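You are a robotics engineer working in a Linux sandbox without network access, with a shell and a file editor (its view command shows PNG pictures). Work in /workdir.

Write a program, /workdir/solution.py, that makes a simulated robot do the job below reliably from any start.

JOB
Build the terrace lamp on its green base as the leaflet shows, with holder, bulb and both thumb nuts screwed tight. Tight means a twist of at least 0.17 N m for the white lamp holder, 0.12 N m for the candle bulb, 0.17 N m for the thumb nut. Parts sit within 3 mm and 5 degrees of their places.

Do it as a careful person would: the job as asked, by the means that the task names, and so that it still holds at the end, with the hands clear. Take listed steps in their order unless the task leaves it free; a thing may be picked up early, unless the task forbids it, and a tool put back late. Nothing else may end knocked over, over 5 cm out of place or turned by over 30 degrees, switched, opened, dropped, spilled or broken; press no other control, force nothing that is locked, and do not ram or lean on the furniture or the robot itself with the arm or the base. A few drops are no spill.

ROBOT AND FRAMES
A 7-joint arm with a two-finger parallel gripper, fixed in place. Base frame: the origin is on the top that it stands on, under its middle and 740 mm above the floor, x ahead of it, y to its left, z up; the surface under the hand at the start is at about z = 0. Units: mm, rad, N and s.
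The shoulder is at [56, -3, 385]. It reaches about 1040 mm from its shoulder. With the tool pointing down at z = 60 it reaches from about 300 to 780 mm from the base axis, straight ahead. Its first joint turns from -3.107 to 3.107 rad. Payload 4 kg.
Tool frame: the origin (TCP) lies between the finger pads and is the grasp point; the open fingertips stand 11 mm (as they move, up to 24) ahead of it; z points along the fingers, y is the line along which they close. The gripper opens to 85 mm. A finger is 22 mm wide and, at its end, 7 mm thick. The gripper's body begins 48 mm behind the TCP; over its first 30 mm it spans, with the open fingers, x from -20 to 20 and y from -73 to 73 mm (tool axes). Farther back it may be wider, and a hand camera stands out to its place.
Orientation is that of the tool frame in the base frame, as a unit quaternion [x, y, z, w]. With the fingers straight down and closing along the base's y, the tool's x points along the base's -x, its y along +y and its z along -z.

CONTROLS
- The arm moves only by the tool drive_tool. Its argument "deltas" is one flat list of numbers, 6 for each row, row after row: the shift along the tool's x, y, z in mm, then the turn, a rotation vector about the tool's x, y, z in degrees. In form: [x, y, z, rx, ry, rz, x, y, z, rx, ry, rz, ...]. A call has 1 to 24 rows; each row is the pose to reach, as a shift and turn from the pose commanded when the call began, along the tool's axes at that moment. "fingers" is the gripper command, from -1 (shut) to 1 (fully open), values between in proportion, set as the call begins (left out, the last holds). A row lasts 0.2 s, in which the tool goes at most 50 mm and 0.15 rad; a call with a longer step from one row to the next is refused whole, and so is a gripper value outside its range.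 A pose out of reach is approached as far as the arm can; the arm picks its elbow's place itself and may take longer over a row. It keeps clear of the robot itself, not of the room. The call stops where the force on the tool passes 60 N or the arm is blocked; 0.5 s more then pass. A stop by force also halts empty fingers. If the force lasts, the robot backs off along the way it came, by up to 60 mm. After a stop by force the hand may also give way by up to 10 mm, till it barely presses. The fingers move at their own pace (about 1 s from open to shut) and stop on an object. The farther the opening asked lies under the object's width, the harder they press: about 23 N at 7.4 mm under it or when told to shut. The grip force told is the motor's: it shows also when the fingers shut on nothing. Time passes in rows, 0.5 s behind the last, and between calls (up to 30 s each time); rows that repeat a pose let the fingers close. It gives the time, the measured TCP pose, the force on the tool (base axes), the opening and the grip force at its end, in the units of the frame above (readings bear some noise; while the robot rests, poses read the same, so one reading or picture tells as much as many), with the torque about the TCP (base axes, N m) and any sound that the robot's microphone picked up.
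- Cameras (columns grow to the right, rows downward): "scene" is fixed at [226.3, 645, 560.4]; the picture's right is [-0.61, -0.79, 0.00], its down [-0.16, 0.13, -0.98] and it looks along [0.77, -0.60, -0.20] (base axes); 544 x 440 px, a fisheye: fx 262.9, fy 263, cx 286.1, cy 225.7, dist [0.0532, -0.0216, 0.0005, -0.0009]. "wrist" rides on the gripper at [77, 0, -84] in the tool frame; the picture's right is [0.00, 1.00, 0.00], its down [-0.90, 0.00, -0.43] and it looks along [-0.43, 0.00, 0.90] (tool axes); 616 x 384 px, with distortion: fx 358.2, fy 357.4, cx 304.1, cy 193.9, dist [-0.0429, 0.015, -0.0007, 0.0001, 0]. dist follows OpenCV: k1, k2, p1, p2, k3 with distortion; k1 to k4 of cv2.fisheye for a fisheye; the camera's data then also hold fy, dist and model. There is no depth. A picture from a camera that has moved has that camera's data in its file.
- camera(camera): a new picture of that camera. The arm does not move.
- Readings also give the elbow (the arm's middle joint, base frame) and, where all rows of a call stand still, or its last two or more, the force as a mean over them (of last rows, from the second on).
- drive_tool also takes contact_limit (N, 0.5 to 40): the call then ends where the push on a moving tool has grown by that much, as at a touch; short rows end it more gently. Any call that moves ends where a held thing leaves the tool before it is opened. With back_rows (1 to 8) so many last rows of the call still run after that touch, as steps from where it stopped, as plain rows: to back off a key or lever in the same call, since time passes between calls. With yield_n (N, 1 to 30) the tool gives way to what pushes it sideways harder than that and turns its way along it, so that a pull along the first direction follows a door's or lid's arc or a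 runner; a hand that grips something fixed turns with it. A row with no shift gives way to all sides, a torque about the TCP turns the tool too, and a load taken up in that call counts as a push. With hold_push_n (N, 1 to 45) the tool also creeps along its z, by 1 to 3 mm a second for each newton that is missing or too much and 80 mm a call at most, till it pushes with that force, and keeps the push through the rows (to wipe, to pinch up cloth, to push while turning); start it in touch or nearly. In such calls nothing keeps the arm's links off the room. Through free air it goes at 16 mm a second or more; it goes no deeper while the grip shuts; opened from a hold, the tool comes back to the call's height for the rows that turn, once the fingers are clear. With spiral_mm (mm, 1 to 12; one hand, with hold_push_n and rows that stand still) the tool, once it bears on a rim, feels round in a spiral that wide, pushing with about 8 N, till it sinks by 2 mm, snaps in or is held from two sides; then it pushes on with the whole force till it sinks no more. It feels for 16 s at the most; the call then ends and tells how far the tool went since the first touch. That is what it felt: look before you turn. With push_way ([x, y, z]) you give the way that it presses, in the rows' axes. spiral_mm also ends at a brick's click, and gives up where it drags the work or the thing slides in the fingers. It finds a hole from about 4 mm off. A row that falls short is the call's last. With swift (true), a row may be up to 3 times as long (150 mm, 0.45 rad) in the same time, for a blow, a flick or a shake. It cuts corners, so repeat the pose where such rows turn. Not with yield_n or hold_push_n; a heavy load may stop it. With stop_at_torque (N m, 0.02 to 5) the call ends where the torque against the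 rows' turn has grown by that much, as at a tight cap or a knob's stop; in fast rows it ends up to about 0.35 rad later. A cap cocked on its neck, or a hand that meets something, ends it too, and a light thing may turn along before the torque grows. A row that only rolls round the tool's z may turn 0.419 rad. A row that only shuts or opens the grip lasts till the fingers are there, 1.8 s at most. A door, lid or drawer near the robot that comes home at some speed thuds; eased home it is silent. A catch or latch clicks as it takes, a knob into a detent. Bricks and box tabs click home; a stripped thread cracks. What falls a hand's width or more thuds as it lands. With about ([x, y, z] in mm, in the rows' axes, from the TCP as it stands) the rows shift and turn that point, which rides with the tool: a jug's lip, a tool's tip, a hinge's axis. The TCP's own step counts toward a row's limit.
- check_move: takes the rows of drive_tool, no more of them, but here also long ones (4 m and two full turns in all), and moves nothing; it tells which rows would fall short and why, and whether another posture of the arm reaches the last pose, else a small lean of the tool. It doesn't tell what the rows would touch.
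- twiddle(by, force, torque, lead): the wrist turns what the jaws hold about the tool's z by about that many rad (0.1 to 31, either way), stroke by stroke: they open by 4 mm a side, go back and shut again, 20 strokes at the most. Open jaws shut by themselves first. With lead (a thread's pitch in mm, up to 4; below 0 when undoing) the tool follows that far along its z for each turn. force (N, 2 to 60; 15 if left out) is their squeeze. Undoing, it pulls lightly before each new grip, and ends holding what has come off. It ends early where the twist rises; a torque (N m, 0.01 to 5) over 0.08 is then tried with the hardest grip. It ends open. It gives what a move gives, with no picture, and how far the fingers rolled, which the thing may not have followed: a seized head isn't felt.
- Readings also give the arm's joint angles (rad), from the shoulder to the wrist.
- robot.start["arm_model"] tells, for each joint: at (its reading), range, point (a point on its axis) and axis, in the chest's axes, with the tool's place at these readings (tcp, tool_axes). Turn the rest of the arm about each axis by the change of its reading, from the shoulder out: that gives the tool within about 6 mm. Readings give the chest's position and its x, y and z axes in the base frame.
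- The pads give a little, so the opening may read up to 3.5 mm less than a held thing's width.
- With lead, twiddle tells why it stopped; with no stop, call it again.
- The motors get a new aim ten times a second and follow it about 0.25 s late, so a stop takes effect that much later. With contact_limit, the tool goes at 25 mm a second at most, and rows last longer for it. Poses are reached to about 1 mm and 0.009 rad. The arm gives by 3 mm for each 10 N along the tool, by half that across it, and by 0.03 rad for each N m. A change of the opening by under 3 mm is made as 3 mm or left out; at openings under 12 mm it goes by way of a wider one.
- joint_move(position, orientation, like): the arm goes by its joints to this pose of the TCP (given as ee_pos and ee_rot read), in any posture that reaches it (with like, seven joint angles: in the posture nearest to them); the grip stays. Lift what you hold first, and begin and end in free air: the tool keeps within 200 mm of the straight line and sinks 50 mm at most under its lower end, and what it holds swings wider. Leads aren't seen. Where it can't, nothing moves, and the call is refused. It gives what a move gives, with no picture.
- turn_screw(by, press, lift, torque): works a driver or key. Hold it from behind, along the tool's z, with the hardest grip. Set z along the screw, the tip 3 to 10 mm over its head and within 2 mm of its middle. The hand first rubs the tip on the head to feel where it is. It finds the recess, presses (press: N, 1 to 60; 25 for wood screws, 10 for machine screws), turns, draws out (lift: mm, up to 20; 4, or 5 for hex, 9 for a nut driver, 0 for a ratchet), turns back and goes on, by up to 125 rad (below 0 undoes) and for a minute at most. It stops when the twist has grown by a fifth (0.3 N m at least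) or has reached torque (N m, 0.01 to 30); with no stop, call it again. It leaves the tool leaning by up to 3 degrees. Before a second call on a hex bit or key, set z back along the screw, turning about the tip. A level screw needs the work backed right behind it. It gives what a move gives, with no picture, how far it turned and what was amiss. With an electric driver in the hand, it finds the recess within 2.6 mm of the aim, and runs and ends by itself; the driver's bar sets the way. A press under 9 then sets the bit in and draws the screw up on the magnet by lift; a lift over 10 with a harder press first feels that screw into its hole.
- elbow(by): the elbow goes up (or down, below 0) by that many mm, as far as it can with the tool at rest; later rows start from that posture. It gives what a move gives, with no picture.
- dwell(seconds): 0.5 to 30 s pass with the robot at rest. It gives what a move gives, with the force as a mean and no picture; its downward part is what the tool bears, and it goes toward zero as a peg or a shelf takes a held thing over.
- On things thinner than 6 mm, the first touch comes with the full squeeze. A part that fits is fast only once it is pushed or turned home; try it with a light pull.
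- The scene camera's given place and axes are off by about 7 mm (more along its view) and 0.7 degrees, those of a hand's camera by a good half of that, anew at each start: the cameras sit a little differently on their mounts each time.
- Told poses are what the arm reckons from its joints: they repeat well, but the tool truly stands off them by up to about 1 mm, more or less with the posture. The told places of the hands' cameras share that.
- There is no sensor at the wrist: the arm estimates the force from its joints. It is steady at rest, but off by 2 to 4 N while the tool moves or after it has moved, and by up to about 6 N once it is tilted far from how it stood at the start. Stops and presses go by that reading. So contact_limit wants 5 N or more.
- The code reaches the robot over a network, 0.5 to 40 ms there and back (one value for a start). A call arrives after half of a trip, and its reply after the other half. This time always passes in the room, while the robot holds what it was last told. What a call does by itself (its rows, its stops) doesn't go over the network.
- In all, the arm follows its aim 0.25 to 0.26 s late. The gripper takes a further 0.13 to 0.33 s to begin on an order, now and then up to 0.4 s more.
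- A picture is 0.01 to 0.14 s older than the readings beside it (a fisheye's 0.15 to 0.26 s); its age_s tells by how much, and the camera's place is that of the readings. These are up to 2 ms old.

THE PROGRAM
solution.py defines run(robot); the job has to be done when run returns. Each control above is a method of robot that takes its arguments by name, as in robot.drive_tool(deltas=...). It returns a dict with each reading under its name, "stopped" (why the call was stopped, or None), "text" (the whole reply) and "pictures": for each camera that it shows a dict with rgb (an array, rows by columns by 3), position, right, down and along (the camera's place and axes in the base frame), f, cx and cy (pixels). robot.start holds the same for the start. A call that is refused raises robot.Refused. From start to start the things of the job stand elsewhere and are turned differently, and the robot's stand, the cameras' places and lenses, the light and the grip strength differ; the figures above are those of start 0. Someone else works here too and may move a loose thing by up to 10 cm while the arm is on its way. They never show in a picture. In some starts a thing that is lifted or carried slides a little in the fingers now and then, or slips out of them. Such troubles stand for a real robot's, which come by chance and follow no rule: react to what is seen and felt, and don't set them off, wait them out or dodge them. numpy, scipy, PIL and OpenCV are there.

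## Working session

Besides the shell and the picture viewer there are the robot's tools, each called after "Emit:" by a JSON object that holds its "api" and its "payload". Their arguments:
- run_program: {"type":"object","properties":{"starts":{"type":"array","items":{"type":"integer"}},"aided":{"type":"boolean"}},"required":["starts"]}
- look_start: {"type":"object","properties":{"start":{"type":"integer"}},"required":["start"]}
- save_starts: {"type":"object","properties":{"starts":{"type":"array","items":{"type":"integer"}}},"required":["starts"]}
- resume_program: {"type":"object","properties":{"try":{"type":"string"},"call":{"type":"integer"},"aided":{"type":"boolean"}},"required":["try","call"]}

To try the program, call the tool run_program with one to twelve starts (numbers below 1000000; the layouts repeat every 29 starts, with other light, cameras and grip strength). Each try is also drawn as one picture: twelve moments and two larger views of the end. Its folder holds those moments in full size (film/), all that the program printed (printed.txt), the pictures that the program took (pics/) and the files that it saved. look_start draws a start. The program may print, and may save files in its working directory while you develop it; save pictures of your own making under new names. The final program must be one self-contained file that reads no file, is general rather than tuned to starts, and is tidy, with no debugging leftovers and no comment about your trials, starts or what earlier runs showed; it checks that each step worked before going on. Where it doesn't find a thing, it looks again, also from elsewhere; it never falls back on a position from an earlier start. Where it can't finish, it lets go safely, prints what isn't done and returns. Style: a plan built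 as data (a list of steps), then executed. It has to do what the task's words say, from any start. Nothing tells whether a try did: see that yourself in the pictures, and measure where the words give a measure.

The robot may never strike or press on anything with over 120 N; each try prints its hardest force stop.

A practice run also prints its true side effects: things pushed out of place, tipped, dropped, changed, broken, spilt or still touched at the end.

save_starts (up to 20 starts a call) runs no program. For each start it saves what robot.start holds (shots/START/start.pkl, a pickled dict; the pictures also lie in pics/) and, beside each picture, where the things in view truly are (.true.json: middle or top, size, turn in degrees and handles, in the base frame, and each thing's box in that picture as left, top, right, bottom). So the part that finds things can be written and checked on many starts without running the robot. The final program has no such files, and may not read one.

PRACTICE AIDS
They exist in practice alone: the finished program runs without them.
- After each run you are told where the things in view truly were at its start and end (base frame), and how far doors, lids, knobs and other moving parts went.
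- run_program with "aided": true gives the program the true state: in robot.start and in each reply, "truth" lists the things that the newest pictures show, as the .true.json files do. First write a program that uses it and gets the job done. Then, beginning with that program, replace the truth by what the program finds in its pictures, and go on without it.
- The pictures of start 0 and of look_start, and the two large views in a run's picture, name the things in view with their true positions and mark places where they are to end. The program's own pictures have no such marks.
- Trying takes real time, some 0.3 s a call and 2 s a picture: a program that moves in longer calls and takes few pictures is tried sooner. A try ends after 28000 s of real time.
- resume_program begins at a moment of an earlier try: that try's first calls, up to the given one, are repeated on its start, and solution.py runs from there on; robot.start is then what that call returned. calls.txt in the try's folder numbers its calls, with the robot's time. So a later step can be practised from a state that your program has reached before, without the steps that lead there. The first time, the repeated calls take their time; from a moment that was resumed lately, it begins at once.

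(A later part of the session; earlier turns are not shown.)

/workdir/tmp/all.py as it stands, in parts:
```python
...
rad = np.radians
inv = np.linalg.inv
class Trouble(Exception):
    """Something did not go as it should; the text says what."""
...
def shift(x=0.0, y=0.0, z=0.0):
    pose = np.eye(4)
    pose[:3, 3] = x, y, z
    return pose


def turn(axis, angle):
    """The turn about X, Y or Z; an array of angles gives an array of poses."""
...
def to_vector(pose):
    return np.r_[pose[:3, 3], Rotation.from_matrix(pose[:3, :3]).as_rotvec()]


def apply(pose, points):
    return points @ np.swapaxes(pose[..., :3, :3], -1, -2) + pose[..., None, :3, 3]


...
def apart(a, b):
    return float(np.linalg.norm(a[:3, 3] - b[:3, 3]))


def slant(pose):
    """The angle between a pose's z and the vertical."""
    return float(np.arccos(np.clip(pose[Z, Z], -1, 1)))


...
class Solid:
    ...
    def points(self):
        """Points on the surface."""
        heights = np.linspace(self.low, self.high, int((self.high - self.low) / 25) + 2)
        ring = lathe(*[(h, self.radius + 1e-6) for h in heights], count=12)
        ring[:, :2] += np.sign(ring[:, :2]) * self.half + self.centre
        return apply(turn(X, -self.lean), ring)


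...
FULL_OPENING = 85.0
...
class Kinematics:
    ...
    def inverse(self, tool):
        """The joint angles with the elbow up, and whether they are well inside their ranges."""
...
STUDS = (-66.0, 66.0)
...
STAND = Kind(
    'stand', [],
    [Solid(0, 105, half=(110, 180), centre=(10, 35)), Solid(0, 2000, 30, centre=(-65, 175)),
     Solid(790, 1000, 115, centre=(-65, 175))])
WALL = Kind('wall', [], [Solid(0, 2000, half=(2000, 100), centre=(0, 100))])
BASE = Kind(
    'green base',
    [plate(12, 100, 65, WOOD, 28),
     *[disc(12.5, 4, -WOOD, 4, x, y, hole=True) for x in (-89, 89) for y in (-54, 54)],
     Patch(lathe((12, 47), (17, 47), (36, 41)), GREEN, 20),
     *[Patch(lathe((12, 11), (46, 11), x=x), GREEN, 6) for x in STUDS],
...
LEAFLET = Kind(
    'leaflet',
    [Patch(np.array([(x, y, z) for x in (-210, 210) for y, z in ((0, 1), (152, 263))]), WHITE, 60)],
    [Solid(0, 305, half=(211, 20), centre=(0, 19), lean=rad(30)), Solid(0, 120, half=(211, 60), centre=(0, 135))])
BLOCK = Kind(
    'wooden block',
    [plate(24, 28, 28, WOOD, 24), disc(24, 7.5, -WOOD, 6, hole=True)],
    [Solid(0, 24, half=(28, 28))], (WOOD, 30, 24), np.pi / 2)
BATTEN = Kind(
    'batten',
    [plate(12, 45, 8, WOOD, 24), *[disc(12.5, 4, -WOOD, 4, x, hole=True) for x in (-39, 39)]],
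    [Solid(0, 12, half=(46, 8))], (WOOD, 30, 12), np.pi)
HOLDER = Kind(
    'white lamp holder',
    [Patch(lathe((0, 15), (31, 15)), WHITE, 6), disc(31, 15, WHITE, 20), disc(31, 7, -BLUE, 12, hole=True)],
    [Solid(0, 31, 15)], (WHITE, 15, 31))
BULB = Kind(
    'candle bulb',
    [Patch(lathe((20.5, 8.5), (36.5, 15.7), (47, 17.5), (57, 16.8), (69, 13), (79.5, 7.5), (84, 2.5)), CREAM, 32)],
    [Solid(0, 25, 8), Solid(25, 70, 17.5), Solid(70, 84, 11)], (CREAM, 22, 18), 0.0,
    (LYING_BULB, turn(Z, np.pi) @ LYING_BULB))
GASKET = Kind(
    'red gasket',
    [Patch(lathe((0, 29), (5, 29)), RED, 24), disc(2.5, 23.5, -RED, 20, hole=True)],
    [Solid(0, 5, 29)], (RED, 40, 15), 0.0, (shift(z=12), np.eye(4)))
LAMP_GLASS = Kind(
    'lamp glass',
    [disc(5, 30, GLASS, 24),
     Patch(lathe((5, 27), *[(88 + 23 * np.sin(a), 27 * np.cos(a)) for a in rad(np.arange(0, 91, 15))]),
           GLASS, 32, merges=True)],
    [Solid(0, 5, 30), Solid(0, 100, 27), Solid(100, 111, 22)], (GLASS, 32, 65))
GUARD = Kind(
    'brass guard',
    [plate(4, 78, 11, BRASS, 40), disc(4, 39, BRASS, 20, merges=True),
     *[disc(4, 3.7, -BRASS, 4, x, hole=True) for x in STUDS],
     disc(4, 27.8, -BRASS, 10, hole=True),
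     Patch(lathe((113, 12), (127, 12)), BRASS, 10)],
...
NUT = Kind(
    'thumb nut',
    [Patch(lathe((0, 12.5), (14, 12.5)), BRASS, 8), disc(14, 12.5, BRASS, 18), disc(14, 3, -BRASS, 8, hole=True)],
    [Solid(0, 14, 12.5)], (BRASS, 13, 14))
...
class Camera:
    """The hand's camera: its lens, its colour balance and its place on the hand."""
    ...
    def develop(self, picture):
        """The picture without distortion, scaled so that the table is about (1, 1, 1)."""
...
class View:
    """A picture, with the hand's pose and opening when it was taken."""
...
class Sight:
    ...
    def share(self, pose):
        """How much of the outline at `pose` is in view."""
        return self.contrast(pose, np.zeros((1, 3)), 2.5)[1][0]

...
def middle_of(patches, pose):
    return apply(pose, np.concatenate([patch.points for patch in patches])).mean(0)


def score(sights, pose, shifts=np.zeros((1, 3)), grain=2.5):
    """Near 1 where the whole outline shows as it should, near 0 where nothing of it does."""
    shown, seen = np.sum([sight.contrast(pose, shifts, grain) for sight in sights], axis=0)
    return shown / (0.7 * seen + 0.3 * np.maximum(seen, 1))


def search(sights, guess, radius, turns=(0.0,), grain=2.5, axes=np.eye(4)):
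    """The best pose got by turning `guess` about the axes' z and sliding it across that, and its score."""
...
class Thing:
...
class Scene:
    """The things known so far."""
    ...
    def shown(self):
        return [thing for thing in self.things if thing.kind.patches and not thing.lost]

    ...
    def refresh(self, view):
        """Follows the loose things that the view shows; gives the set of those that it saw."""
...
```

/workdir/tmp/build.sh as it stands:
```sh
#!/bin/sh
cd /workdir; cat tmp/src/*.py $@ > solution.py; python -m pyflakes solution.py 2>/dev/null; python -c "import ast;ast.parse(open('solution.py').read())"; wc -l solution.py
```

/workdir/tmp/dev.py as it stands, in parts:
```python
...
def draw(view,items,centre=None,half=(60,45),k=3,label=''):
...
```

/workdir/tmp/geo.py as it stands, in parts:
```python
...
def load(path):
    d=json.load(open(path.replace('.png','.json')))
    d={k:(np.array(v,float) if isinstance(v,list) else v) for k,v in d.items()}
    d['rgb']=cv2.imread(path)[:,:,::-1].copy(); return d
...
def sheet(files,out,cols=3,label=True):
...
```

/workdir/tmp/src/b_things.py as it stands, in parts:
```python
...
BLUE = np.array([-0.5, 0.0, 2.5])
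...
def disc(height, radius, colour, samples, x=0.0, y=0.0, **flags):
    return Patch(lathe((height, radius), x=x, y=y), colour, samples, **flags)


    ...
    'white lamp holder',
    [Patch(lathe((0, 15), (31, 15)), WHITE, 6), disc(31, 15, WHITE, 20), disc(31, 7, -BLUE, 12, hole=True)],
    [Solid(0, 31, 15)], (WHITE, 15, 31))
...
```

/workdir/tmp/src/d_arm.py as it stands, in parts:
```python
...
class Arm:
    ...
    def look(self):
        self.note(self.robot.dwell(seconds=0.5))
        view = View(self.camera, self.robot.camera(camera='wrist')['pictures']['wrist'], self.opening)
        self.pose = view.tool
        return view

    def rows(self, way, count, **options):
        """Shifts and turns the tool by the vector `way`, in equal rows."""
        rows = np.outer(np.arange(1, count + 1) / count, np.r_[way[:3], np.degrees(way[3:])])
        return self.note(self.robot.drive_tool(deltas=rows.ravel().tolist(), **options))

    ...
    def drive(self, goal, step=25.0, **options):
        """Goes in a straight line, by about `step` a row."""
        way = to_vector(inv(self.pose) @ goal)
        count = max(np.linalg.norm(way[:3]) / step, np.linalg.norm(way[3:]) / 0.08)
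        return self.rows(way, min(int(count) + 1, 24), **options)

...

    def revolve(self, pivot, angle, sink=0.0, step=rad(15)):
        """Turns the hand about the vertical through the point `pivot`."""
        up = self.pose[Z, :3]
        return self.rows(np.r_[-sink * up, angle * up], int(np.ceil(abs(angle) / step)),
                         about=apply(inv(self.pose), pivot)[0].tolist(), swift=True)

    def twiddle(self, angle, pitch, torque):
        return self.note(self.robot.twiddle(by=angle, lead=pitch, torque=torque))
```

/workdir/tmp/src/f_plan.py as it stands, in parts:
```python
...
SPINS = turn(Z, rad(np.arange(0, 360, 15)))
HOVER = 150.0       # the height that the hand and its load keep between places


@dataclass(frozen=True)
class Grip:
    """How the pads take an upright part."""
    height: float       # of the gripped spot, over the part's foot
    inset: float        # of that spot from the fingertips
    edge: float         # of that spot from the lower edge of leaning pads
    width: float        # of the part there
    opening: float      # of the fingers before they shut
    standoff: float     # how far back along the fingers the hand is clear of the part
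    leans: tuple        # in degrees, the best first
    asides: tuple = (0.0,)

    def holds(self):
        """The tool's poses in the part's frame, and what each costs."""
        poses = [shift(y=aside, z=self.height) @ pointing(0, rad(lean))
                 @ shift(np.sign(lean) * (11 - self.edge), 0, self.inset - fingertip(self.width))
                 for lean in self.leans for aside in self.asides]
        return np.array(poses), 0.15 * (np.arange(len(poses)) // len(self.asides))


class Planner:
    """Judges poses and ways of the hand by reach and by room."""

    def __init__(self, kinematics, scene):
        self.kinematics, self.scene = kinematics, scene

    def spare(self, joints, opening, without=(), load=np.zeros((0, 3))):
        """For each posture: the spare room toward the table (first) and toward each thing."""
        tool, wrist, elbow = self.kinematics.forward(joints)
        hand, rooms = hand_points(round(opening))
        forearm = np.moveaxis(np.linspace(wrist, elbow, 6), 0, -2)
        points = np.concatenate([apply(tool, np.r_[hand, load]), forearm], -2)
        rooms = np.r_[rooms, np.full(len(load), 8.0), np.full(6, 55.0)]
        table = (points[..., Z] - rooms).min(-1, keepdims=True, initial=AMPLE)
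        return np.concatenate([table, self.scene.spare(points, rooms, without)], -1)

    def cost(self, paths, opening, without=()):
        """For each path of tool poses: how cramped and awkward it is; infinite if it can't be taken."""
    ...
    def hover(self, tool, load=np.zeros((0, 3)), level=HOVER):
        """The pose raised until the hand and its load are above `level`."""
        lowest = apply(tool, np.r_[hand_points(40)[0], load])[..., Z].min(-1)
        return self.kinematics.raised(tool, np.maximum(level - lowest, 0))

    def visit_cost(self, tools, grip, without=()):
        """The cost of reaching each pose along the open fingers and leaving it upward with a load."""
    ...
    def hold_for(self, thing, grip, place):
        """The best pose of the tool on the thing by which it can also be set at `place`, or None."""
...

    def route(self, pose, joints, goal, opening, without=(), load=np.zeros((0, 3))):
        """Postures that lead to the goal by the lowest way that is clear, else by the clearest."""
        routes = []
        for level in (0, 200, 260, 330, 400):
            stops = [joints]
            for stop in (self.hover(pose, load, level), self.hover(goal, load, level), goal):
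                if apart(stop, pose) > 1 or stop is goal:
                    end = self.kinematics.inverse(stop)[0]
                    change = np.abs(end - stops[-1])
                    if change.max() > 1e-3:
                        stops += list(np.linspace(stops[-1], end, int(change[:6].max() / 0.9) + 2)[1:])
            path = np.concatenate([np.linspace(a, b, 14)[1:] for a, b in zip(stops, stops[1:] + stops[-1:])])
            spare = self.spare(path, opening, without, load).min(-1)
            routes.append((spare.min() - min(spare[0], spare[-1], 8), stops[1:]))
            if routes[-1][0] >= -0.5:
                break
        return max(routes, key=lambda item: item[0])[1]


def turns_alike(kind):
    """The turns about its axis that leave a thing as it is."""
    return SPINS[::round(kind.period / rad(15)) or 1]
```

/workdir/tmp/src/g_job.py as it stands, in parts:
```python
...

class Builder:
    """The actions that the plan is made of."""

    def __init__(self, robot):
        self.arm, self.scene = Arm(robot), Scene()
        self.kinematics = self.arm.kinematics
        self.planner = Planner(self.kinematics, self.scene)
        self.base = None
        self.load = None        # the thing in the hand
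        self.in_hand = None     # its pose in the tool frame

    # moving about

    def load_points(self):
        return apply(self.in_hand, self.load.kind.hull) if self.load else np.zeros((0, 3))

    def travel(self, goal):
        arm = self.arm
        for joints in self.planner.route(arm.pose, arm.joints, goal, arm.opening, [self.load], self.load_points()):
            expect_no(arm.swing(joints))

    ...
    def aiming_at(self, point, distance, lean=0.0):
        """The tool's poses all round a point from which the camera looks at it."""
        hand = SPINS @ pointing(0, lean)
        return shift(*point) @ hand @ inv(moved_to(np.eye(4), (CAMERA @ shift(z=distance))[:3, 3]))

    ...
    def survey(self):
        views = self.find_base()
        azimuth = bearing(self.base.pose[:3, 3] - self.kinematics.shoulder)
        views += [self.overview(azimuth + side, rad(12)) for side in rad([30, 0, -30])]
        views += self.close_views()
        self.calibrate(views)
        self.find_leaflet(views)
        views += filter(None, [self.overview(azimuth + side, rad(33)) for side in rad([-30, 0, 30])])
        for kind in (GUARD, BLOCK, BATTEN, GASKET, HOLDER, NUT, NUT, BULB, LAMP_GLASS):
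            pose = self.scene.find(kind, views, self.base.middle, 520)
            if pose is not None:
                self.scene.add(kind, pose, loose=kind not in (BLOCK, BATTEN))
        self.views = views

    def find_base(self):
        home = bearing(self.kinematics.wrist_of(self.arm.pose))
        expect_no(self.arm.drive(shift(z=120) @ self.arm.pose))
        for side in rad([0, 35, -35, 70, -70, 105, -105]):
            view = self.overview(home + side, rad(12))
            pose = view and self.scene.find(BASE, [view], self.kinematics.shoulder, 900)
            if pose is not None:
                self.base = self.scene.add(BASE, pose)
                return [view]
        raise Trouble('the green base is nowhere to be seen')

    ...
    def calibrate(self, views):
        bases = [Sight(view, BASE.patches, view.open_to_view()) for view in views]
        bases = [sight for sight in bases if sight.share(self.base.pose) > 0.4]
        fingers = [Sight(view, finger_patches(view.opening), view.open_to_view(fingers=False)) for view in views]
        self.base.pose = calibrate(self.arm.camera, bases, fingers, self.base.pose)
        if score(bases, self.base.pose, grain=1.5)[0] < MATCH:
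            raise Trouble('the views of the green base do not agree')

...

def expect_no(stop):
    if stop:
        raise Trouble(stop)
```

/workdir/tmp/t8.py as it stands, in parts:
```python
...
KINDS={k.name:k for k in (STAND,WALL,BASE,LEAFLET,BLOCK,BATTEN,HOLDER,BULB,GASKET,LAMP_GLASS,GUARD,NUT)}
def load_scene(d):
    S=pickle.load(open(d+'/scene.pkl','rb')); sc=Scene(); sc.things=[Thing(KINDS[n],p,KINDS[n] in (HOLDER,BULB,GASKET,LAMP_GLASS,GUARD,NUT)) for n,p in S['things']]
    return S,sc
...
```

View /workdir/tmp/a.png

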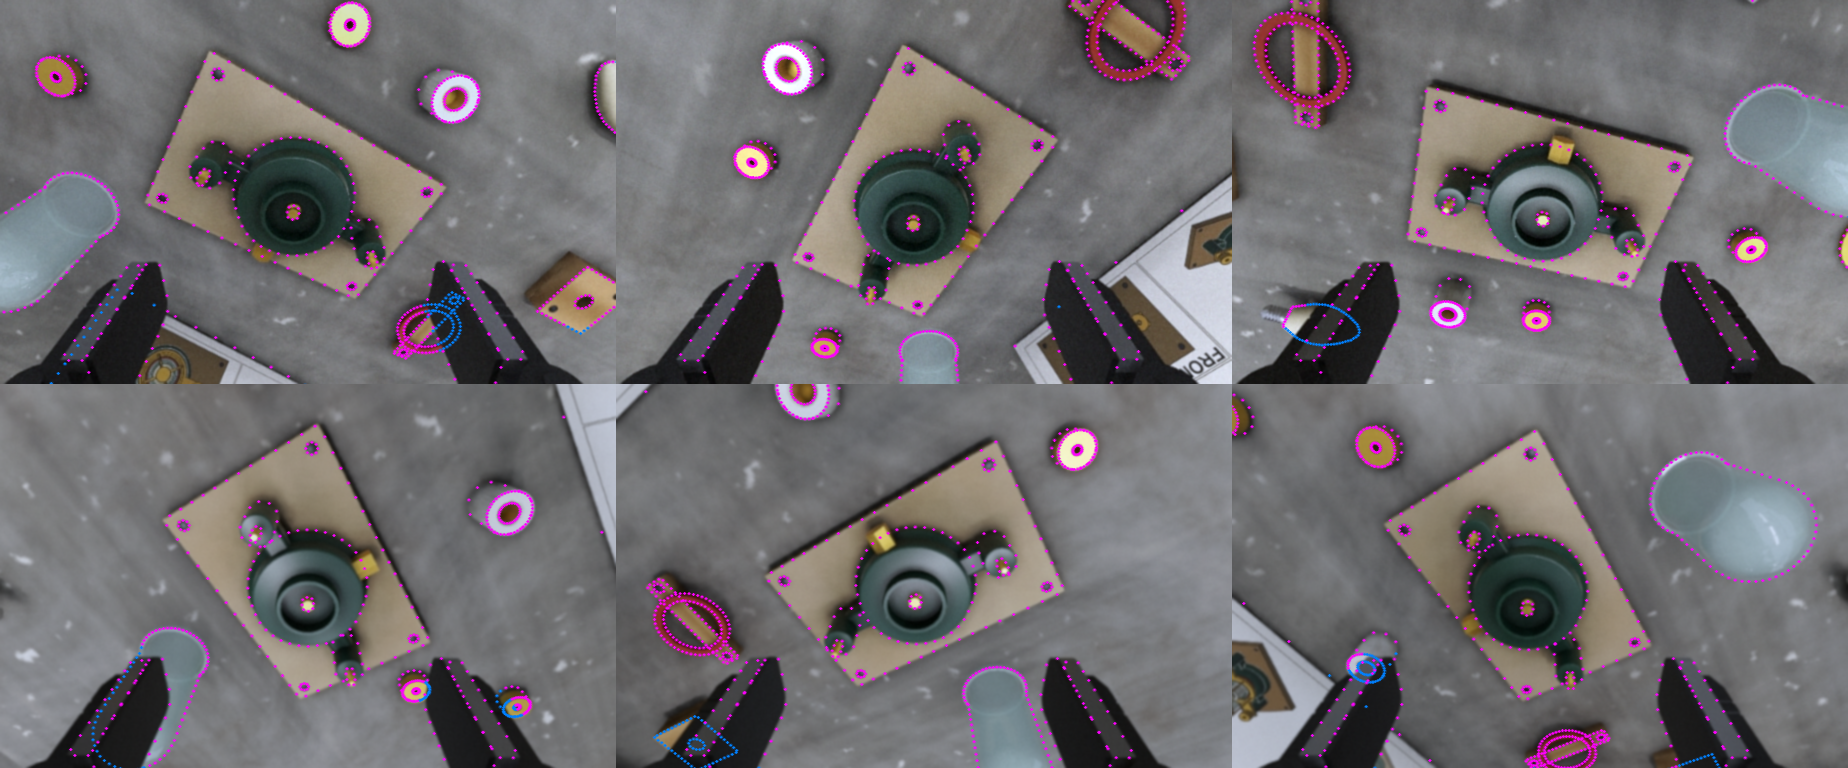

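```bash
cd /workdir/tmp/src && python - <<'EOF'
s=open('f_plan.py').read()
s=s.replace('''    def spare(self, joints, opening, without=(), load=np.zeros((0, 3))):
        """For each posture: the spare room toward the table (first) and toward each thing."""''','''    def spare(self, joints, opening, without=(), load=NO_POINTS, floor=0.0):
        """For each posture: the spare room over the height `floor` (first) and toward each thing."""''')
s=s.replace("table = (points[..., Z] - rooms).min(","table = (points[..., Z] - floor - rooms).min(")
s=s.replace("load=np.zeros((0, 3))","load=NO_POINTS")
s=s.replace("spare = self.spare(path, opening, without, load).min(-1)","spare = self.spare(path, opening, without, load, HOVER - 25).min(-1)")
s=s.replace("HOVER = 150.0 ","NO_POINTS = np.zeros((0, 3))\nHOVER = 150.0 ")
s=s.replace('''    def route(self''','''    def stroke_for(self, thing, grip):
        """A pose of the tool on a nut, and how far the hand can turn it clockwise from there."""
        holds, costs = grip.holds()
        holds = SPINS @ holds[:, None]
        tools = thing.pose @ holds
        entries = self.visit_cost(tools, grip, [thing])
        steps = self.cost(np.stack([tools, np.roll(tools, 1, 1)], -3), grip.opening, [thing])
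        options = []
        for count in range(2, 9):
            worst = np.max([np.roll(steps, i, 1) for i in range(count)], 0)
            total = costs[:, None] + entries + worst + 8 / count
            options.append((total.min(), holds.reshape(-1, 4, 4)[total.argmin()], count * rad(15)))
        total, hold, arc = min(options, key=lambda option: option[0])
        if not np.isfinite(total):
            raise Trouble(f'the hand has no room to turn the {thing.kind.name}')
        return hold, arc

    def route(self''')
open('f_plan.py','w').write(s)

s=open('g_job.py').read()
s=s.replace('''class Builder:
''','''@dataclass(frozen=True)
class Thread:
    pitch: float
    turns: float        # from resting on the thread to being home
    torque: float       # to tighten with, a margin over what is asked
    grip: Grip


@dataclass(frozen=True, eq=False)
class Part:
    """A part of the lamp and its way onto the base. Heights are those of its foot."""
    kind: Kind
    grip: Grip
    looks: tuple        # where the hand stops to look on the way down
    release: float      # where it is let go
    seat: float         # where it ends
    thread: Thread = None
    x: float = 0.0


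MISSES = [(0, 0), (0, 0), (1.5, 0), (-1.5, 0), (0, 1.5), (0, -1.5)]


class Builder:
''')
s=s.replace("        self.in_hand = None     # its pose in the tool frame\n","        self.in_hand = None     # its pose in the tool frame\n        self.mounted = {}       # the thing for each part that is on the base\n")
s=s.replace("self.load.kind.hull) if self.load else np.zeros((0, 3))","self.load.kind.hull) if self.load else NO_POINTS")
s=s.replace('''    def travel(self, goal):
''','''    def rise(self):
        self.move(self.planner.hover(self.arm.pose, self.load_points()))

    def move(self, goal, **options):
        expect_no(self.arm.drive(goal, **options))

    def travel(self, goal):
''')
s=s.replace("expect_no(self.arm.drive(shift(z=120) @ self.arm.pose))","self.move(shift(z=120) @ self.arm.pose)")
s=s.replace("        self.views = views\n","")
s=s.replace('''

def expect_no(stop):''','''
    def views_of(self, point, distance):
        """Views of a point from one side after the other."""
        tools = np.concatenate([self.aiming_at(point, distance, rad(lean)) for lean in (0, 25, -20)])
        costs = self.planner.cost(tools[:, None], self.arm.opening) + np.repeat([0, 0.3, 0.3], len(SPINS))
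        while np.isfinite(costs.min()):
            tool = tools[costs.argmin()]
            self.travel(tool)
            yield self.arm.look()
            costs[tools[:, :3, X] @ tool[:3, X] > 0.4] = np.inf

    def seek(self, thing):
        """Looks for a thing round where it last was."""
        self.arm.grip(FULL_OPENING)
        for view in self.views_of(thing.middle * (1, 1, 0), 450):
            self.scene.refresh(view)
            if not thing.lost:
                return
        raise Trouble(f'the {thing.kind.name} is nowhere to be seen')

    def watch(self):
        """Looks at the loose things; gives those that were seen, unless one has been moved."""
        before = {thing: thing.pose for thing in self.scene.shown()}
        seen = self.scene.refresh(self.arm.look())
        for thing, pose in before.items():
            if thing.lost or apart(pose, thing.pose) > 8:
                raise Trouble(f'the {thing.kind.name} is not where it was')
        return seen

    def follow_base(self, view):
        """Takes the base's place from this view, so that the arm's errors in this posture cancel."""
        sight = self.scene.sight(view, self.base)
        pose = fit([sight], self.surveyed_base, [1, 1, 0.01, 1e-4, 1e-4, 0.004], (4, 3, 2, 2))
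        for thing in self.mounted.values():
            thing.pose = pose @ inv(self.base.pose) @ thing.pose
        self.base.pose = pose

    # taking a part and setting it on the base

    def place(self, part, height):
        return self.base.pose @ shift(x=part.x, z=height)

    def reach(self, thing, hold, grip):
        """Brings the open fingers round a thing, looking twice on the way."""
        ready = hold @ shift(z=-grip.standoff)
        self.travel(self.planner.hover(thing.pose @ ready))
        self.arm.grip(grip.opening)
        self.watch()
        self.move(thing.pose @ ready)
        if not thing.loose:
            self.follow_base(self.arm.look())
        elif thing not in self.watch():
            raise Trouble(f'the {thing.kind.name} is hidden from here')
        self.move(thing.pose @ hold @ shift(z=-25))
        self.move(thing.pose @ hold, step=3, contact_limit=10)

    def leave(self, grip):
        """Opens the fingers and draws them back."""
        self.arm.grip(grip.opening)
        self.move(self.arm.pose @ shift(z=-grip.standoff), step=12)

    def close(self, part, grip):
        self.arm.grip(0)
        self.check_grip(part, grip)

    def check_grip(self, part, grip):
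        if abs(self.arm.opening - grip.width) > 3:
            raise Trouble(f'the {part.kind.name} is not in the fingers')

    def take(self, part):
        for thing in [thing for thing in self.scene.things if thing.lost]:
            self.seek(thing)
        things = [thing for thing in self.scene.things if thing.loose and thing.kind is part.kind]
        if not things:
            raise Trouble(f'no {part.kind.name} is to be seen')
        thing = things[0]
        hold = self.planner.hold_for(thing, part.grip, self.place(part, part.release))
        if hold is None:
            raise Trouble(f'the hand has no room to take the {part.kind.name}')
        self.reach(thing, hold, part.grip)
        self.close(part, part.grip)
        self.load, self.in_hand, thing.loose = thing, inv(hold), False
        self.gripped = self.in_hand
        self.move(shift(z=20) @ self.arm.pose, step=7)
        self.rise()

    def check_load(self, part):
        """Sees how the part sits in the fingers and where the base is."""
        view = self.arm.look()
        self.check_grip(part, part.grip)
        self.load.pose = view.tool @ self.in_hand
        sight, axes = self.scene.sight(view, self.load), view.tool @ turn(X, np.pi / 2)
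        spread = [1.5, 1.5, 0.4, 0.008, 0.008, 0.03]
        slid = search([sight], self.load.pose, 16, rad(np.arange(-21, 22, 3)), 1.5, axes)[0]
        poses = [fit([sight], guess, spread, (6, 4, 3, 2, 2), axes) for guess in (view.tool @ self.gripped, slid)]
        scores = [score([sight], pose, grain=1)[0] for pose in poses]
        self.load.pose = poses[int(scores[1] > scores[0] + 0.05)]
        self.in_hand = inv(view.tool) @ self.load.pose
        self.follow_base(view)
        return view, sight, poses, scores

    def lower(self, part):
        """Brings the part in the hand down to where it is to be let go."""
        def tool_at(height, miss=(0, 0)):
            return self.place(part, height) @ shift(*miss) @ spin @ inv(self.in_hand)

        spins = turns_alike(part.kind)
        tools = self.place(part, part.release) @ spins @ inv(self.in_hand)
        spin = spins[self.planner.visit_cost(tools, part.grip, [self.load]).argmin()]
        self.travel(self.planner.hover(tool_at(part.looks[0]), self.load_points()))
        self.check_load(part)
        looks = part.looks
        for miss in MISSES:
            for height in looks:
                self.move(tool_at(height), step=8, contact_limit=8)
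                self.check_load(part)
            self.move(tool_at(looks[-1], miss))
            self.arm.drive(tool_at(part.release - 3, miss), step=0.8, contact_limit=6)
            self.check_load(part)
            if self.load.pose[Z, 3] < part.release + 1.5:
                return
            looks = looks[-1:]
        raise Trouble(f'the {part.kind.name} does not go down to its place')

    def inspect(self, part, height):
        """Checks from where the hand is, else from other sides, that the part sits at that height."""
        thing = self.mounted[part]
        thing.pose = self.place(part, height)

        def views():
            yield self.arm.look()
            self.rise()
            yield from self.views_of(thing.middle, 260)

        for view in views():
            self.follow_base(view)
            sight = self.scene.sight(view, thing)
            pose = fit([sight], thing.pose, [0.7, 0.7, 4, 0.02, 0.02, 1e-4], (6, 4, 3, 2, 2))
            self.inspected = view, sight, pose, thing.pose
            if score([sight], pose)[0] > 0.5 and apart(pose, thing.pose) < 2.5 and slant(pose) < rad(4):
                return self.rise()
        raise Trouble(f'the {part.kind.name} is not seen in its place')

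    def mount(self, part):
        if not self.load:
            self.take(part)
        self.lower(part)
        self.mounted[part], self.load = self.load, None
        self.leave(part.grip)
        self.inspect(part, part.release if part.thread else part.seat)

    # screwing

    def screw_from_above(self, part):
        thing, thread = self.mounted[part], part.thread
        holds = SPINS @ thread.grip.holds()[0][0]
        self.reach(thing, holds[self.planner.visit_cost(thing.pose @ holds, thread.grip, [thing]).argmin()], thread.grip)
        for turns in (thread.turns + 1, 1):
            stop = self.arm.twiddle(2 * np.pi * turns, thread.pitch, thread.torque)
            if stop:
                break
        self.leave(thread.grip)
        if 'rose to the torque' not in (stop or ''):
            raise Trouble(stop or f'the {part.kind.name} does not get tight')
        self.inspect(part, part.seat)

    def screw_from_the_side(self, part):
        """Turns a nut in strokes of the leaning hand, until the shut fingers are forced over its corners."""
        def stroke(pieces):
            self.close(part, grip)
            widths = [self.arm.opening]
            for _ in range(pieces):
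                expect_no(self.arm.revolve(thing.pose[:3, 3], -arc / pieces))
                widths.append(self.arm.opening)
            self.arm.grip(grip.opening)
            expect_no(self.arm.revolve(thing.pose[:3, 3], arc))
            self.move(thing.pose @ hold)
            return (widths - np.minimum.accumulate(widths)).max()

        thing, grip = self.mounted[part], part.thread.grip
        thing.pose = self.place(part, part.seat)
        hold, arc = self.planner.stroke_for(thing, grip)
        self.reach(thing, hold, grip)
        for _ in range(int(2 * np.pi * part.thread.turns / arc)):
            stroke(1)
        tight = any(stroke(round(arc / rad(5))) > 0.9 for _ in range(int(4 * np.pi / arc)))
        self.leave(grip)
        if not tight:
            raise Trouble(f'the {part.kind.name} does not get tight')
        self.inspect(part, part.seat)


def expect_no(stop):''')
s=s.replace("        if score(bases, self.base.pose, grain=1.5)","        self.surveyed_base = self.base.pose\n        if score(bases, self.base.pose, grain=1.5)")
open('g_job.py','w').write(s)
s=open('d_arm.py').read()
s=s.replace('''    def revolve(self, pivot, angle, sink=0.0, step=rad(15)):
        """Turns the hand about the vertical through the point `pivot`."""
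        up = self.pose[Z, :3]
        return self.rows(np.r_[-sink * up, angle * up], int(np.ceil(abs(angle) / step)),
                         about=apply(inv(self.pose), pivot)[0].tolist(), swift=True)''','''    def revolve(self, pivot, angle):
        """Turns the hand about the vertical through the point `pivot`."""
        return self.rows(np.r_[0, 0, 0, angle * self.pose[Z, :3]], int(abs(angle) / rad(16)) + 1,
                         about=apply(inv(self.pose), pivot)[0].tolist(), swift=True)''')
open('d_arm.py','w').write(s)
EOF
cat > h_plan.py <<'EOF'


# ---------------------------------------------------------------- the plan

HOLDER_GRIP = Grip(24, 8, 11, 29, 44, 55, (0, 15, -15, 30, -30, 45))
NUT_GRIP = Grip(9, 4.8, 4.8, 24, 34, 55, (20, -20, 30, -30, 12, -12, 40, 50))
NUT_THREAD = Thread(1.0, 6.5, 0.22, NUT_GRIP)

THE_HOLDER = Part(HOLDER, HOLDER_GRIP, (80, 54), 41, 36, Thread(1.5, 3, 0.22, HOLDER_GRIP))
THE_BULB = Part(BULB, Grip(47, 8, 11, 34, 50, 65, (-45, -55, 45, -35, 55, 35, -65, 65, -75, 75)), (100, 73), 58, 50,
                Thread(2.8, 3, 0.16, Grip(46, 15, 11, 34, 50, 65, (0,))))
THE_GASKET = Part(GASKET, Grip(3, 3.2, 3.2, 5.6, 22, 55, (55, 45, 35, -35), (26, -26)), (140,), 115, 36)
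THE_GLASS = Part(LAMP_GLASS, Grip(66, 16, 11, 54.4, 72, 85, (0, 15, -15, 30, -30, 45)), (160, 140, 60), 41, 41)
THE_GUARD = Part(GUARD, Grip(122, 6, 6, 23.7, 40, 55, (0, 15, -15, 30, -30, 45)), (160, 100, 64), 46, 46)
FIRST_NUT, SECOND_NUT = (Part(NUT, NUT_GRIP, (85, 64), 56.5, 50, NUT_THREAD, x) for x in STUDS)

PLAN = [
    ('find the base and the parts', Builder.survey),
    ('set the holder on the base', Builder.mount, THE_HOLDER),
    ('screw the holder tight', Builder.screw_from_above, THE_HOLDER),
    ('set the bulb in the holder', Builder.mount, THE_BULB),
    ('screw the bulb tight', Builder.screw_from_above, THE_BULB),
    ('lay the gasket round the collar', Builder.mount, THE_GASKET),
    ('stand the glass on the gasket', Builder.mount, THE_GLASS),
    ('put the guard over the glass and the studs', Builder.mount, THE_GUARD),
    ('set the first thumb nut on its stud', Builder.mount, FIRST_NUT),
    ('screw the first thumb nut tight', Builder.screw_from_the_side, FIRST_NUT),
    ('set the second thumb nut on its stud', Builder.mount, SECOND_NUT),
    ('screw the second thumb nut tight', Builder.screw_from_the_side, SECOND_NUT),
]


def run(robot):
    builder = Builder(robot)
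    for number, (text, action, *parts) in enumerate(PLAN):
        try:
            action(builder, *parts)
        except Trouble as trouble:
            print(f'Could not {text}: {trouble}.')
            return
    print('The lamp is built.')
EOF
cat > ../z_dev.py <<'EOF'


# ---- development hooks
import pickle, time, traceback
np.set_printoptions(precision=1, suppress=True, linewidth=200)
LOG = open('log.txt', 'w'); REC = []
def log(*a): print(*a, file=LOG, flush=True)
def vec(p): return to_vector(p) * [1, 1, 1, 57.3, 57.3, 57.3]
def hook(cls, name, after=None, before=None):
    f = getattr(cls, name)
    def g(self, *a, **k):
        if before: before(self, *a, **k)
        r = f(self, *a, **k)
        if after: after(self, r, *a, **k)
        return r
    setattr(cls, name, g)
class Spy:
    def __init__(s, r): s.r = r; s.n = 0; s.start = r.start; s.Refused = r.Refused; s.last = r.start; s.truth = []; s.pic = 0
    def __getattr__(s, name):
        def g(**k):
            try: o = getattr(s.r, name)(**k)
            except s.r.Refused as e: log('   REFUSED', name, e); raise
            s.n += 1
            if name == 'camera': s.truth = o.get('truth', []); s.pic += 1
            else: s.last = o
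            if o.get('stopped') or o.get('sound') or 'out of reach' in o['text']:
                log(f'   [{s.n}] {name} stop:', (o.get('stopped') or '')[:70], o.get('sound') or '', 'REACH' * ('out of reach' in o['text']), o.get('force'), o.get('fingers rolled', ''))
            return o
        return g
def tr(b, thing):
    T = [t for t in b.arm.robot.truth if t['name'] == thing.kind.name]
    c = apply(thing.pose, np.array([[0, 0, thing.kind.solids[-1].high / 2]]))[0]
    if not T: return ''
    t = min(T, key=lambda t: np.linalg.norm(c - t['centre']))
    return f"err {c - t['centre']} tilt {t['tilt']}"
def after_check(b, r, part):
    view, sight, poses, scores = r
    log(f'   load p{b.arm.robot.pic} c{b.arm.robot.n} w{b.arm.opening}', vec(b.in_hand @ inv(b.gripped))[3:], (b.in_hand - b.gripped)[:3, 3], np.round(scores, 2).tolist(), 'at', vec(inv(b.place(part, 0)) @ b.load.pose)[:3], round(np.degrees(slant(b.load.pose)), 1), 'base', vec(inv(b.surveyed_base) @ b.base.pose)[[0, 1, 5]], tr(b, b.load))
    REC.append(dict(tag='load', kind=part.kind.name, pic=b.arm.robot.pic, tool=view.tool, opening=view.opening, pose=b.load.pose, nominal=view.tool @ b.gripped, base=b.base.pose, things=[(x.kind.name, x.pose) for x in b.scene.things], truth=b.arm.robot.truth))
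hook(Builder, 'check_load', after_check)
def before_reach(b, thing, hold, grip):
    t = thing.pose @ hold; q = b.kinematics.inverse(t)[0]
    log('  reach', thing.kind.name, t[:3, 3], 'lean', round(np.degrees(np.arcsin(t[2, 0]))), 'q', q, f'c{b.arm.robot.n}')
hook(Builder, 'reach', lambda b, r, thing, *a: log('   reached', tr(b, thing)), before_reach)
_fit = fit
def fit(sights, guess, spread, *a, **k):
    p = _fit(sights, guess, spread, *a, **k)
    if spread[2] == 4:
        b = B[0]; v = sights[0].view
        log(f'   inspect p{b.arm.robot.pic}', vec(inv(guess) @ p)[:5], score(sights, p)[0].round(2), round(sights[0].share(p), 2), [(t['centre'], t['tilt']) for t in b.arm.robot.truth if np.linalg.norm(t['centre'] - guess[:3, 3]) < 70 and KN[t['name']].patches is sights[0].patches])
        REC.append(dict(tag='inspect', kind=[n for n in KN if KN[n].patches is sights[0].patches][0], pic=b.arm.robot.pic, tool=v.tool, opening=v.opening, pose=p, nominal=guess, base=b.base.pose, things=[(x.kind.name, x.pose) for x in b.scene.things], truth=b.arm.robot.truth))
    return p
KN = {k.name: k for k in (STAND, WALL, BASE, LEAFLET, BLOCK, BATTEN, HOLDER, BULB, GASKET, LAMP_GLASS, GUARD, NUT)}
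B = []
hook(Builder, '__init__', lambda b, *a: B.append(b))
def wrapstep(text, action):
    def g(b, *a):
        log(f'== {text} c{b.arm.robot.n} t{b.arm.robot.last["t"]} cpu{time.process_time():.0f}')
        try: action(b, *a)
        except Trouble as e: log('   TROUBLE', e, f'c{b.arm.robot.n} p{b.arm.robot.pic}', [f.name for f in traceback.extract_tb(e.__traceback__)][1:]); raise
        if action.__name__ == 'survey':
            pickle.dump(dict(things=[(x.kind.name, x.pose) for x in b.scene.things], told=b.arm.camera.told_mount, mount=b.arm.camera.mount), open('scene.pkl', 'wb'))
            log('   base', b.base.pose[:2, 3], [x.kind.name.split()[-1] for x in b.scene.things if x.kind.blob])
    return g
PLAN[:] = [(t, wrapstep(t, a), *p) for t, a, *p in PLAN]
_run = run
def run(robot):
    try: _run(Spy(robot))
    finally: pickle.dump(REC, open('rec.pkl', 'wb'))
EOF
../build.sh tmp/z_dev.py
```

```text
1284 solution.py
```

Emit:
{"api": "run_program", "payload": {"starts": [0], "aided": true}}

```text
start 0: the program ran to its end; ended at 149 s after 77 calls; force stops 0; side effects: none; picture: runs/035_start0/film.png
truly, at the start (base frame, mm): red gasket middle [690.0, -280.0, 15.0], turned 90.0 degrees; lamp glass middle [364.0, -319.0, 56.0], turned -83.0 degrees; brass guard middle [211.0, -258.0, 64.0], turned 129.0 degrees; white lamp holder middle [563.0, -100.0, 16.0], turned -125.0 degrees; candle bulb middle [684.0, -44.0, 18.0], turned -129.0 degrees; thumb nut middle [328.0, -221.0, 7.0], turned -56.0 degrees; thumb nut middle [482.0, -96.0, 7.0], turned -131.0 degrees; leaflet middle [610.0, -515.0, 133.0], turned 172.0 degrees
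truly, at the end (base frame, mm): red gasket middle [690.0, -280.0, 15.0], turned 90.0 degrees; lamp glass middle [364.0, -319.0, 56.0], turned -83.0 degrees; brass guard middle [211.0, -258.0, 64.0], turned 129.0 degrees; white lamp holder middle [504.0, -217.0, 57.0], turned -139.0 degrees; candle bulb middle [684.0, -44.0, 18.0], turned -129.0 degrees; thumb nut middle [328.0, -221.0, 7.0], turned -56.0 degrees; thumb nut middle [482.0, -96.0, 7.0], turned -131.0 degrees; leaflet middle [610.0, -515.0, 133.0], turned 172.0 degrees
Could not set the holder on the base: the white lamp holder is not seen in its place.
```

```bash
cd /workdir/tmp && cat ../runs/035_start0/log.txt && cat > rec.py <<'EOF'
"""rec.py RUN [filter-expr] [cols] : overlays of the recorded fits"""
from dev import *
from t8 import KINDS, load_scene
import pickle
def records(d):
    R=pickle.load(open(d+'/rec.pkl','rb')); S,_=load_scene(d)
    fs=sorted(glob.glob(d+'/pics/*wrist.png')); ps=[geo.load(f) for f in fs[:8]]
    cam=Camera(ps[0],np.eye(4)); cam.told_mount=S['told']; cam.mount=S['mount']
    for p in ps[1:]: cam.develop(p)
    class Rec(dict):
        def view(r): return View(cam,geo.load(fs[r['pic']]),r['opening'])
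        def scene(r):
            sc=Scene(); sc.things=[Thing(KINDS[n],p) for n,p in r['things']]
            me=min([t for t in sc.things if t.kind.name==r['kind']],key=lambda t:apart(t.pose,r['pose'])); return sc,me
    return [Rec(r,run=d.split('/')[-1]) for r in R]
def picture(r,pose=None,half=(150,110),k=1.5):
    v=r.view(); sc,me=r.scene(); base=[t for t in sc.things if t.kind is BASE][0]; pose=r['pose'] if pose is None else pose
    return draw(v,[(me.kind.patches,pose,sc.sight(v,me).mask),(BASE.patches,base.pose,sc.sight(v,base).mask)],middle_of(me.kind.patches,pose),half,k,f"{r['run'][4:]} p{r['pic']} {r['tag']}")
if __name__=='__main__':
    R=[r for d in sorted(glob.glob('/workdir/runs/'+sys.argv[1]+'*')) if os.path.exists(d+'/rec.pkl') and os.path.exists(d+'/scene.pkl') for r in records(d)]
    R=[r for r in R if eval(sys.argv[2] if len(sys.argv)>2 else '1',{},dict(r))]
    half=eval(sys.argv[4]) if len(sys.argv)>4 else (150,110)
    geo.sheet([picture(r,half=half,k=230/half[0]) for r in R[:16]],'/workdir/tmp/a.png',int(sys.argv[3]) if len(sys.argv)>3 else 4)
EOF
python rec.py 035
```

```text
== find the base and the parts c0 t0.0 cpu1
   base [ 509.4 -219.8] ['base', 'guard', 'block', 'batten', 'gasket', 'holder', 'nut', 'nut', 'bulb', 'glass']
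== set the holder on the base c35 t65.2 cpu23
  reach white lamp holder [562.3 -99.8  39.7] lean 0 q [-0.2  1.   0.   1.6 -0.   0.5 -0.1] c35
   reached err [-0.6 -0.5 -0.5] tilt 0
   load p14 c50 w29.6 [-0.   4.5  0. ] [ 8.8 -0.  -8.7] [0.57, 0.62] at [  7.8  -4.3 158.1] 4.5 base [-0.  0. -0.] err [ 6.1 -3.5  8.7] tilt 0
   load p15 c53 w29.6 [-0.  -0.3  0. ] [-0.1  0.  -0.8] [0.79, 0.65] at [-8.8  4.6 72.7] 4.7 base [ 0.5 -0.1 -0. ] err [ 0.2 -0.   0.2] tilt 4
   load p16 c56 w29.6 [ 0. -9.  0.] [  4.6   0.  -12.4] [0.42, 0.56] at [ 4.3 -2.3 66. ] 8.9 base [ 0.4 -0.3  0. ] err [ 6.1 -3.7 12.4] tilt 0
   [58] drive_tool stop: stopped in row 5: the force on the tool changed by as much as was aske   [0.5, 0.8, 0.9] 
   load p17 c60 w29.6 [-0.  -0.1 -0. ] [-0.3  0.   0. ] [0.49, 0.46] at [-2.9  1.6 41.5] 8.8 base [ 0.4 -0.2 -0. ] err [-0.2 -0.3 -1.1] tilt 8
   inspect p18 [ 0.3 -0.2 -2.2  0.1  0.2] 0.08 1.0 [([504.0, -217.0, 57.0], 11)]
   inspect p19 [-0.  -0.2 -1.6  0.1  0. ] -0.01 1.0 [([504.0, -217.0, 57.0], 11)]
   inspect p20 [-0.1 -0.1  1.2 -0.  -0. ] -0.12 1.0 [([504.0, -217.0, 57.0], 11)]
   inspect p21 [ 0.  -0.  -0.1  0.  -0. ] -0.16 1.0 [([504.0, -217.0, 57.0], 11)]
   inspect p22 [ 0.   0.  -0.5 -0.   0. ] -0.01 1.0 [([504.0, -217.0, 57.0], 11)]
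   TROUBLE the white lamp holder is not seen in its place c77 p22 ['mount', 'inspect']
```

View /workdir/tmp/a.png

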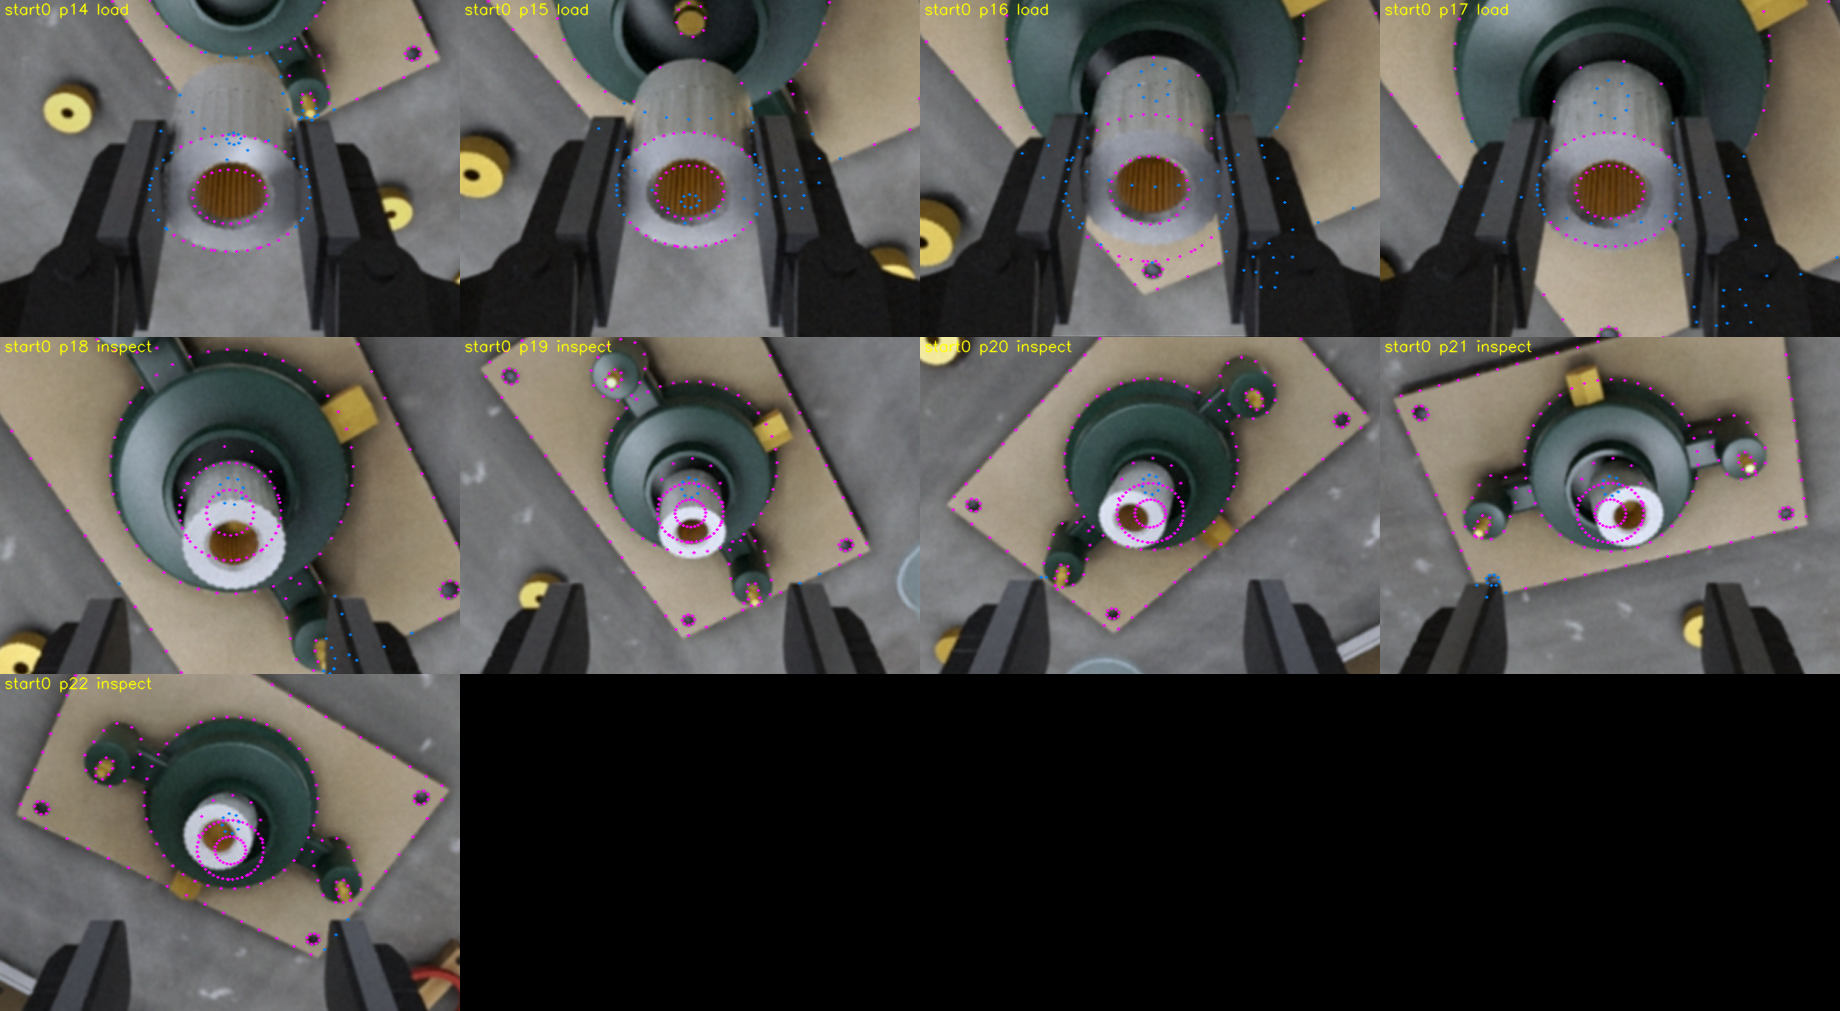

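```bash
cd /workdir/tmp/src && python - <<'EOF'
s=open('g_job.py').read()
s=s.replace("self.load.pose = poses[int(scores[1] > scores[0] + 0.05)]","self.load.pose = poses[0]")
s=s.replace("        self.gripped = self.in_hand\n","        self.gripped = self.in_hand\n        self.check_load(part)\n")
s=s.replace("spread = [1.5, 1.5, 0.4, 0.008, 0.008, 0.03]","spread = [0.7, 0.7, 0.3, 0.004, 0.004, 0.01]")
open('g_job.py','w').write(s)
s=open('b_things.py').read()
s=s.replace("disc(31, 7, -BLUE, 12, hole=True)","disc(31, 8.2, -BLUE, 12, hole=True)")
open('b_things.py','w').write(s)
EOF
../build.sh tmp/z_dev.py
```

```text
1285 solution.py
```

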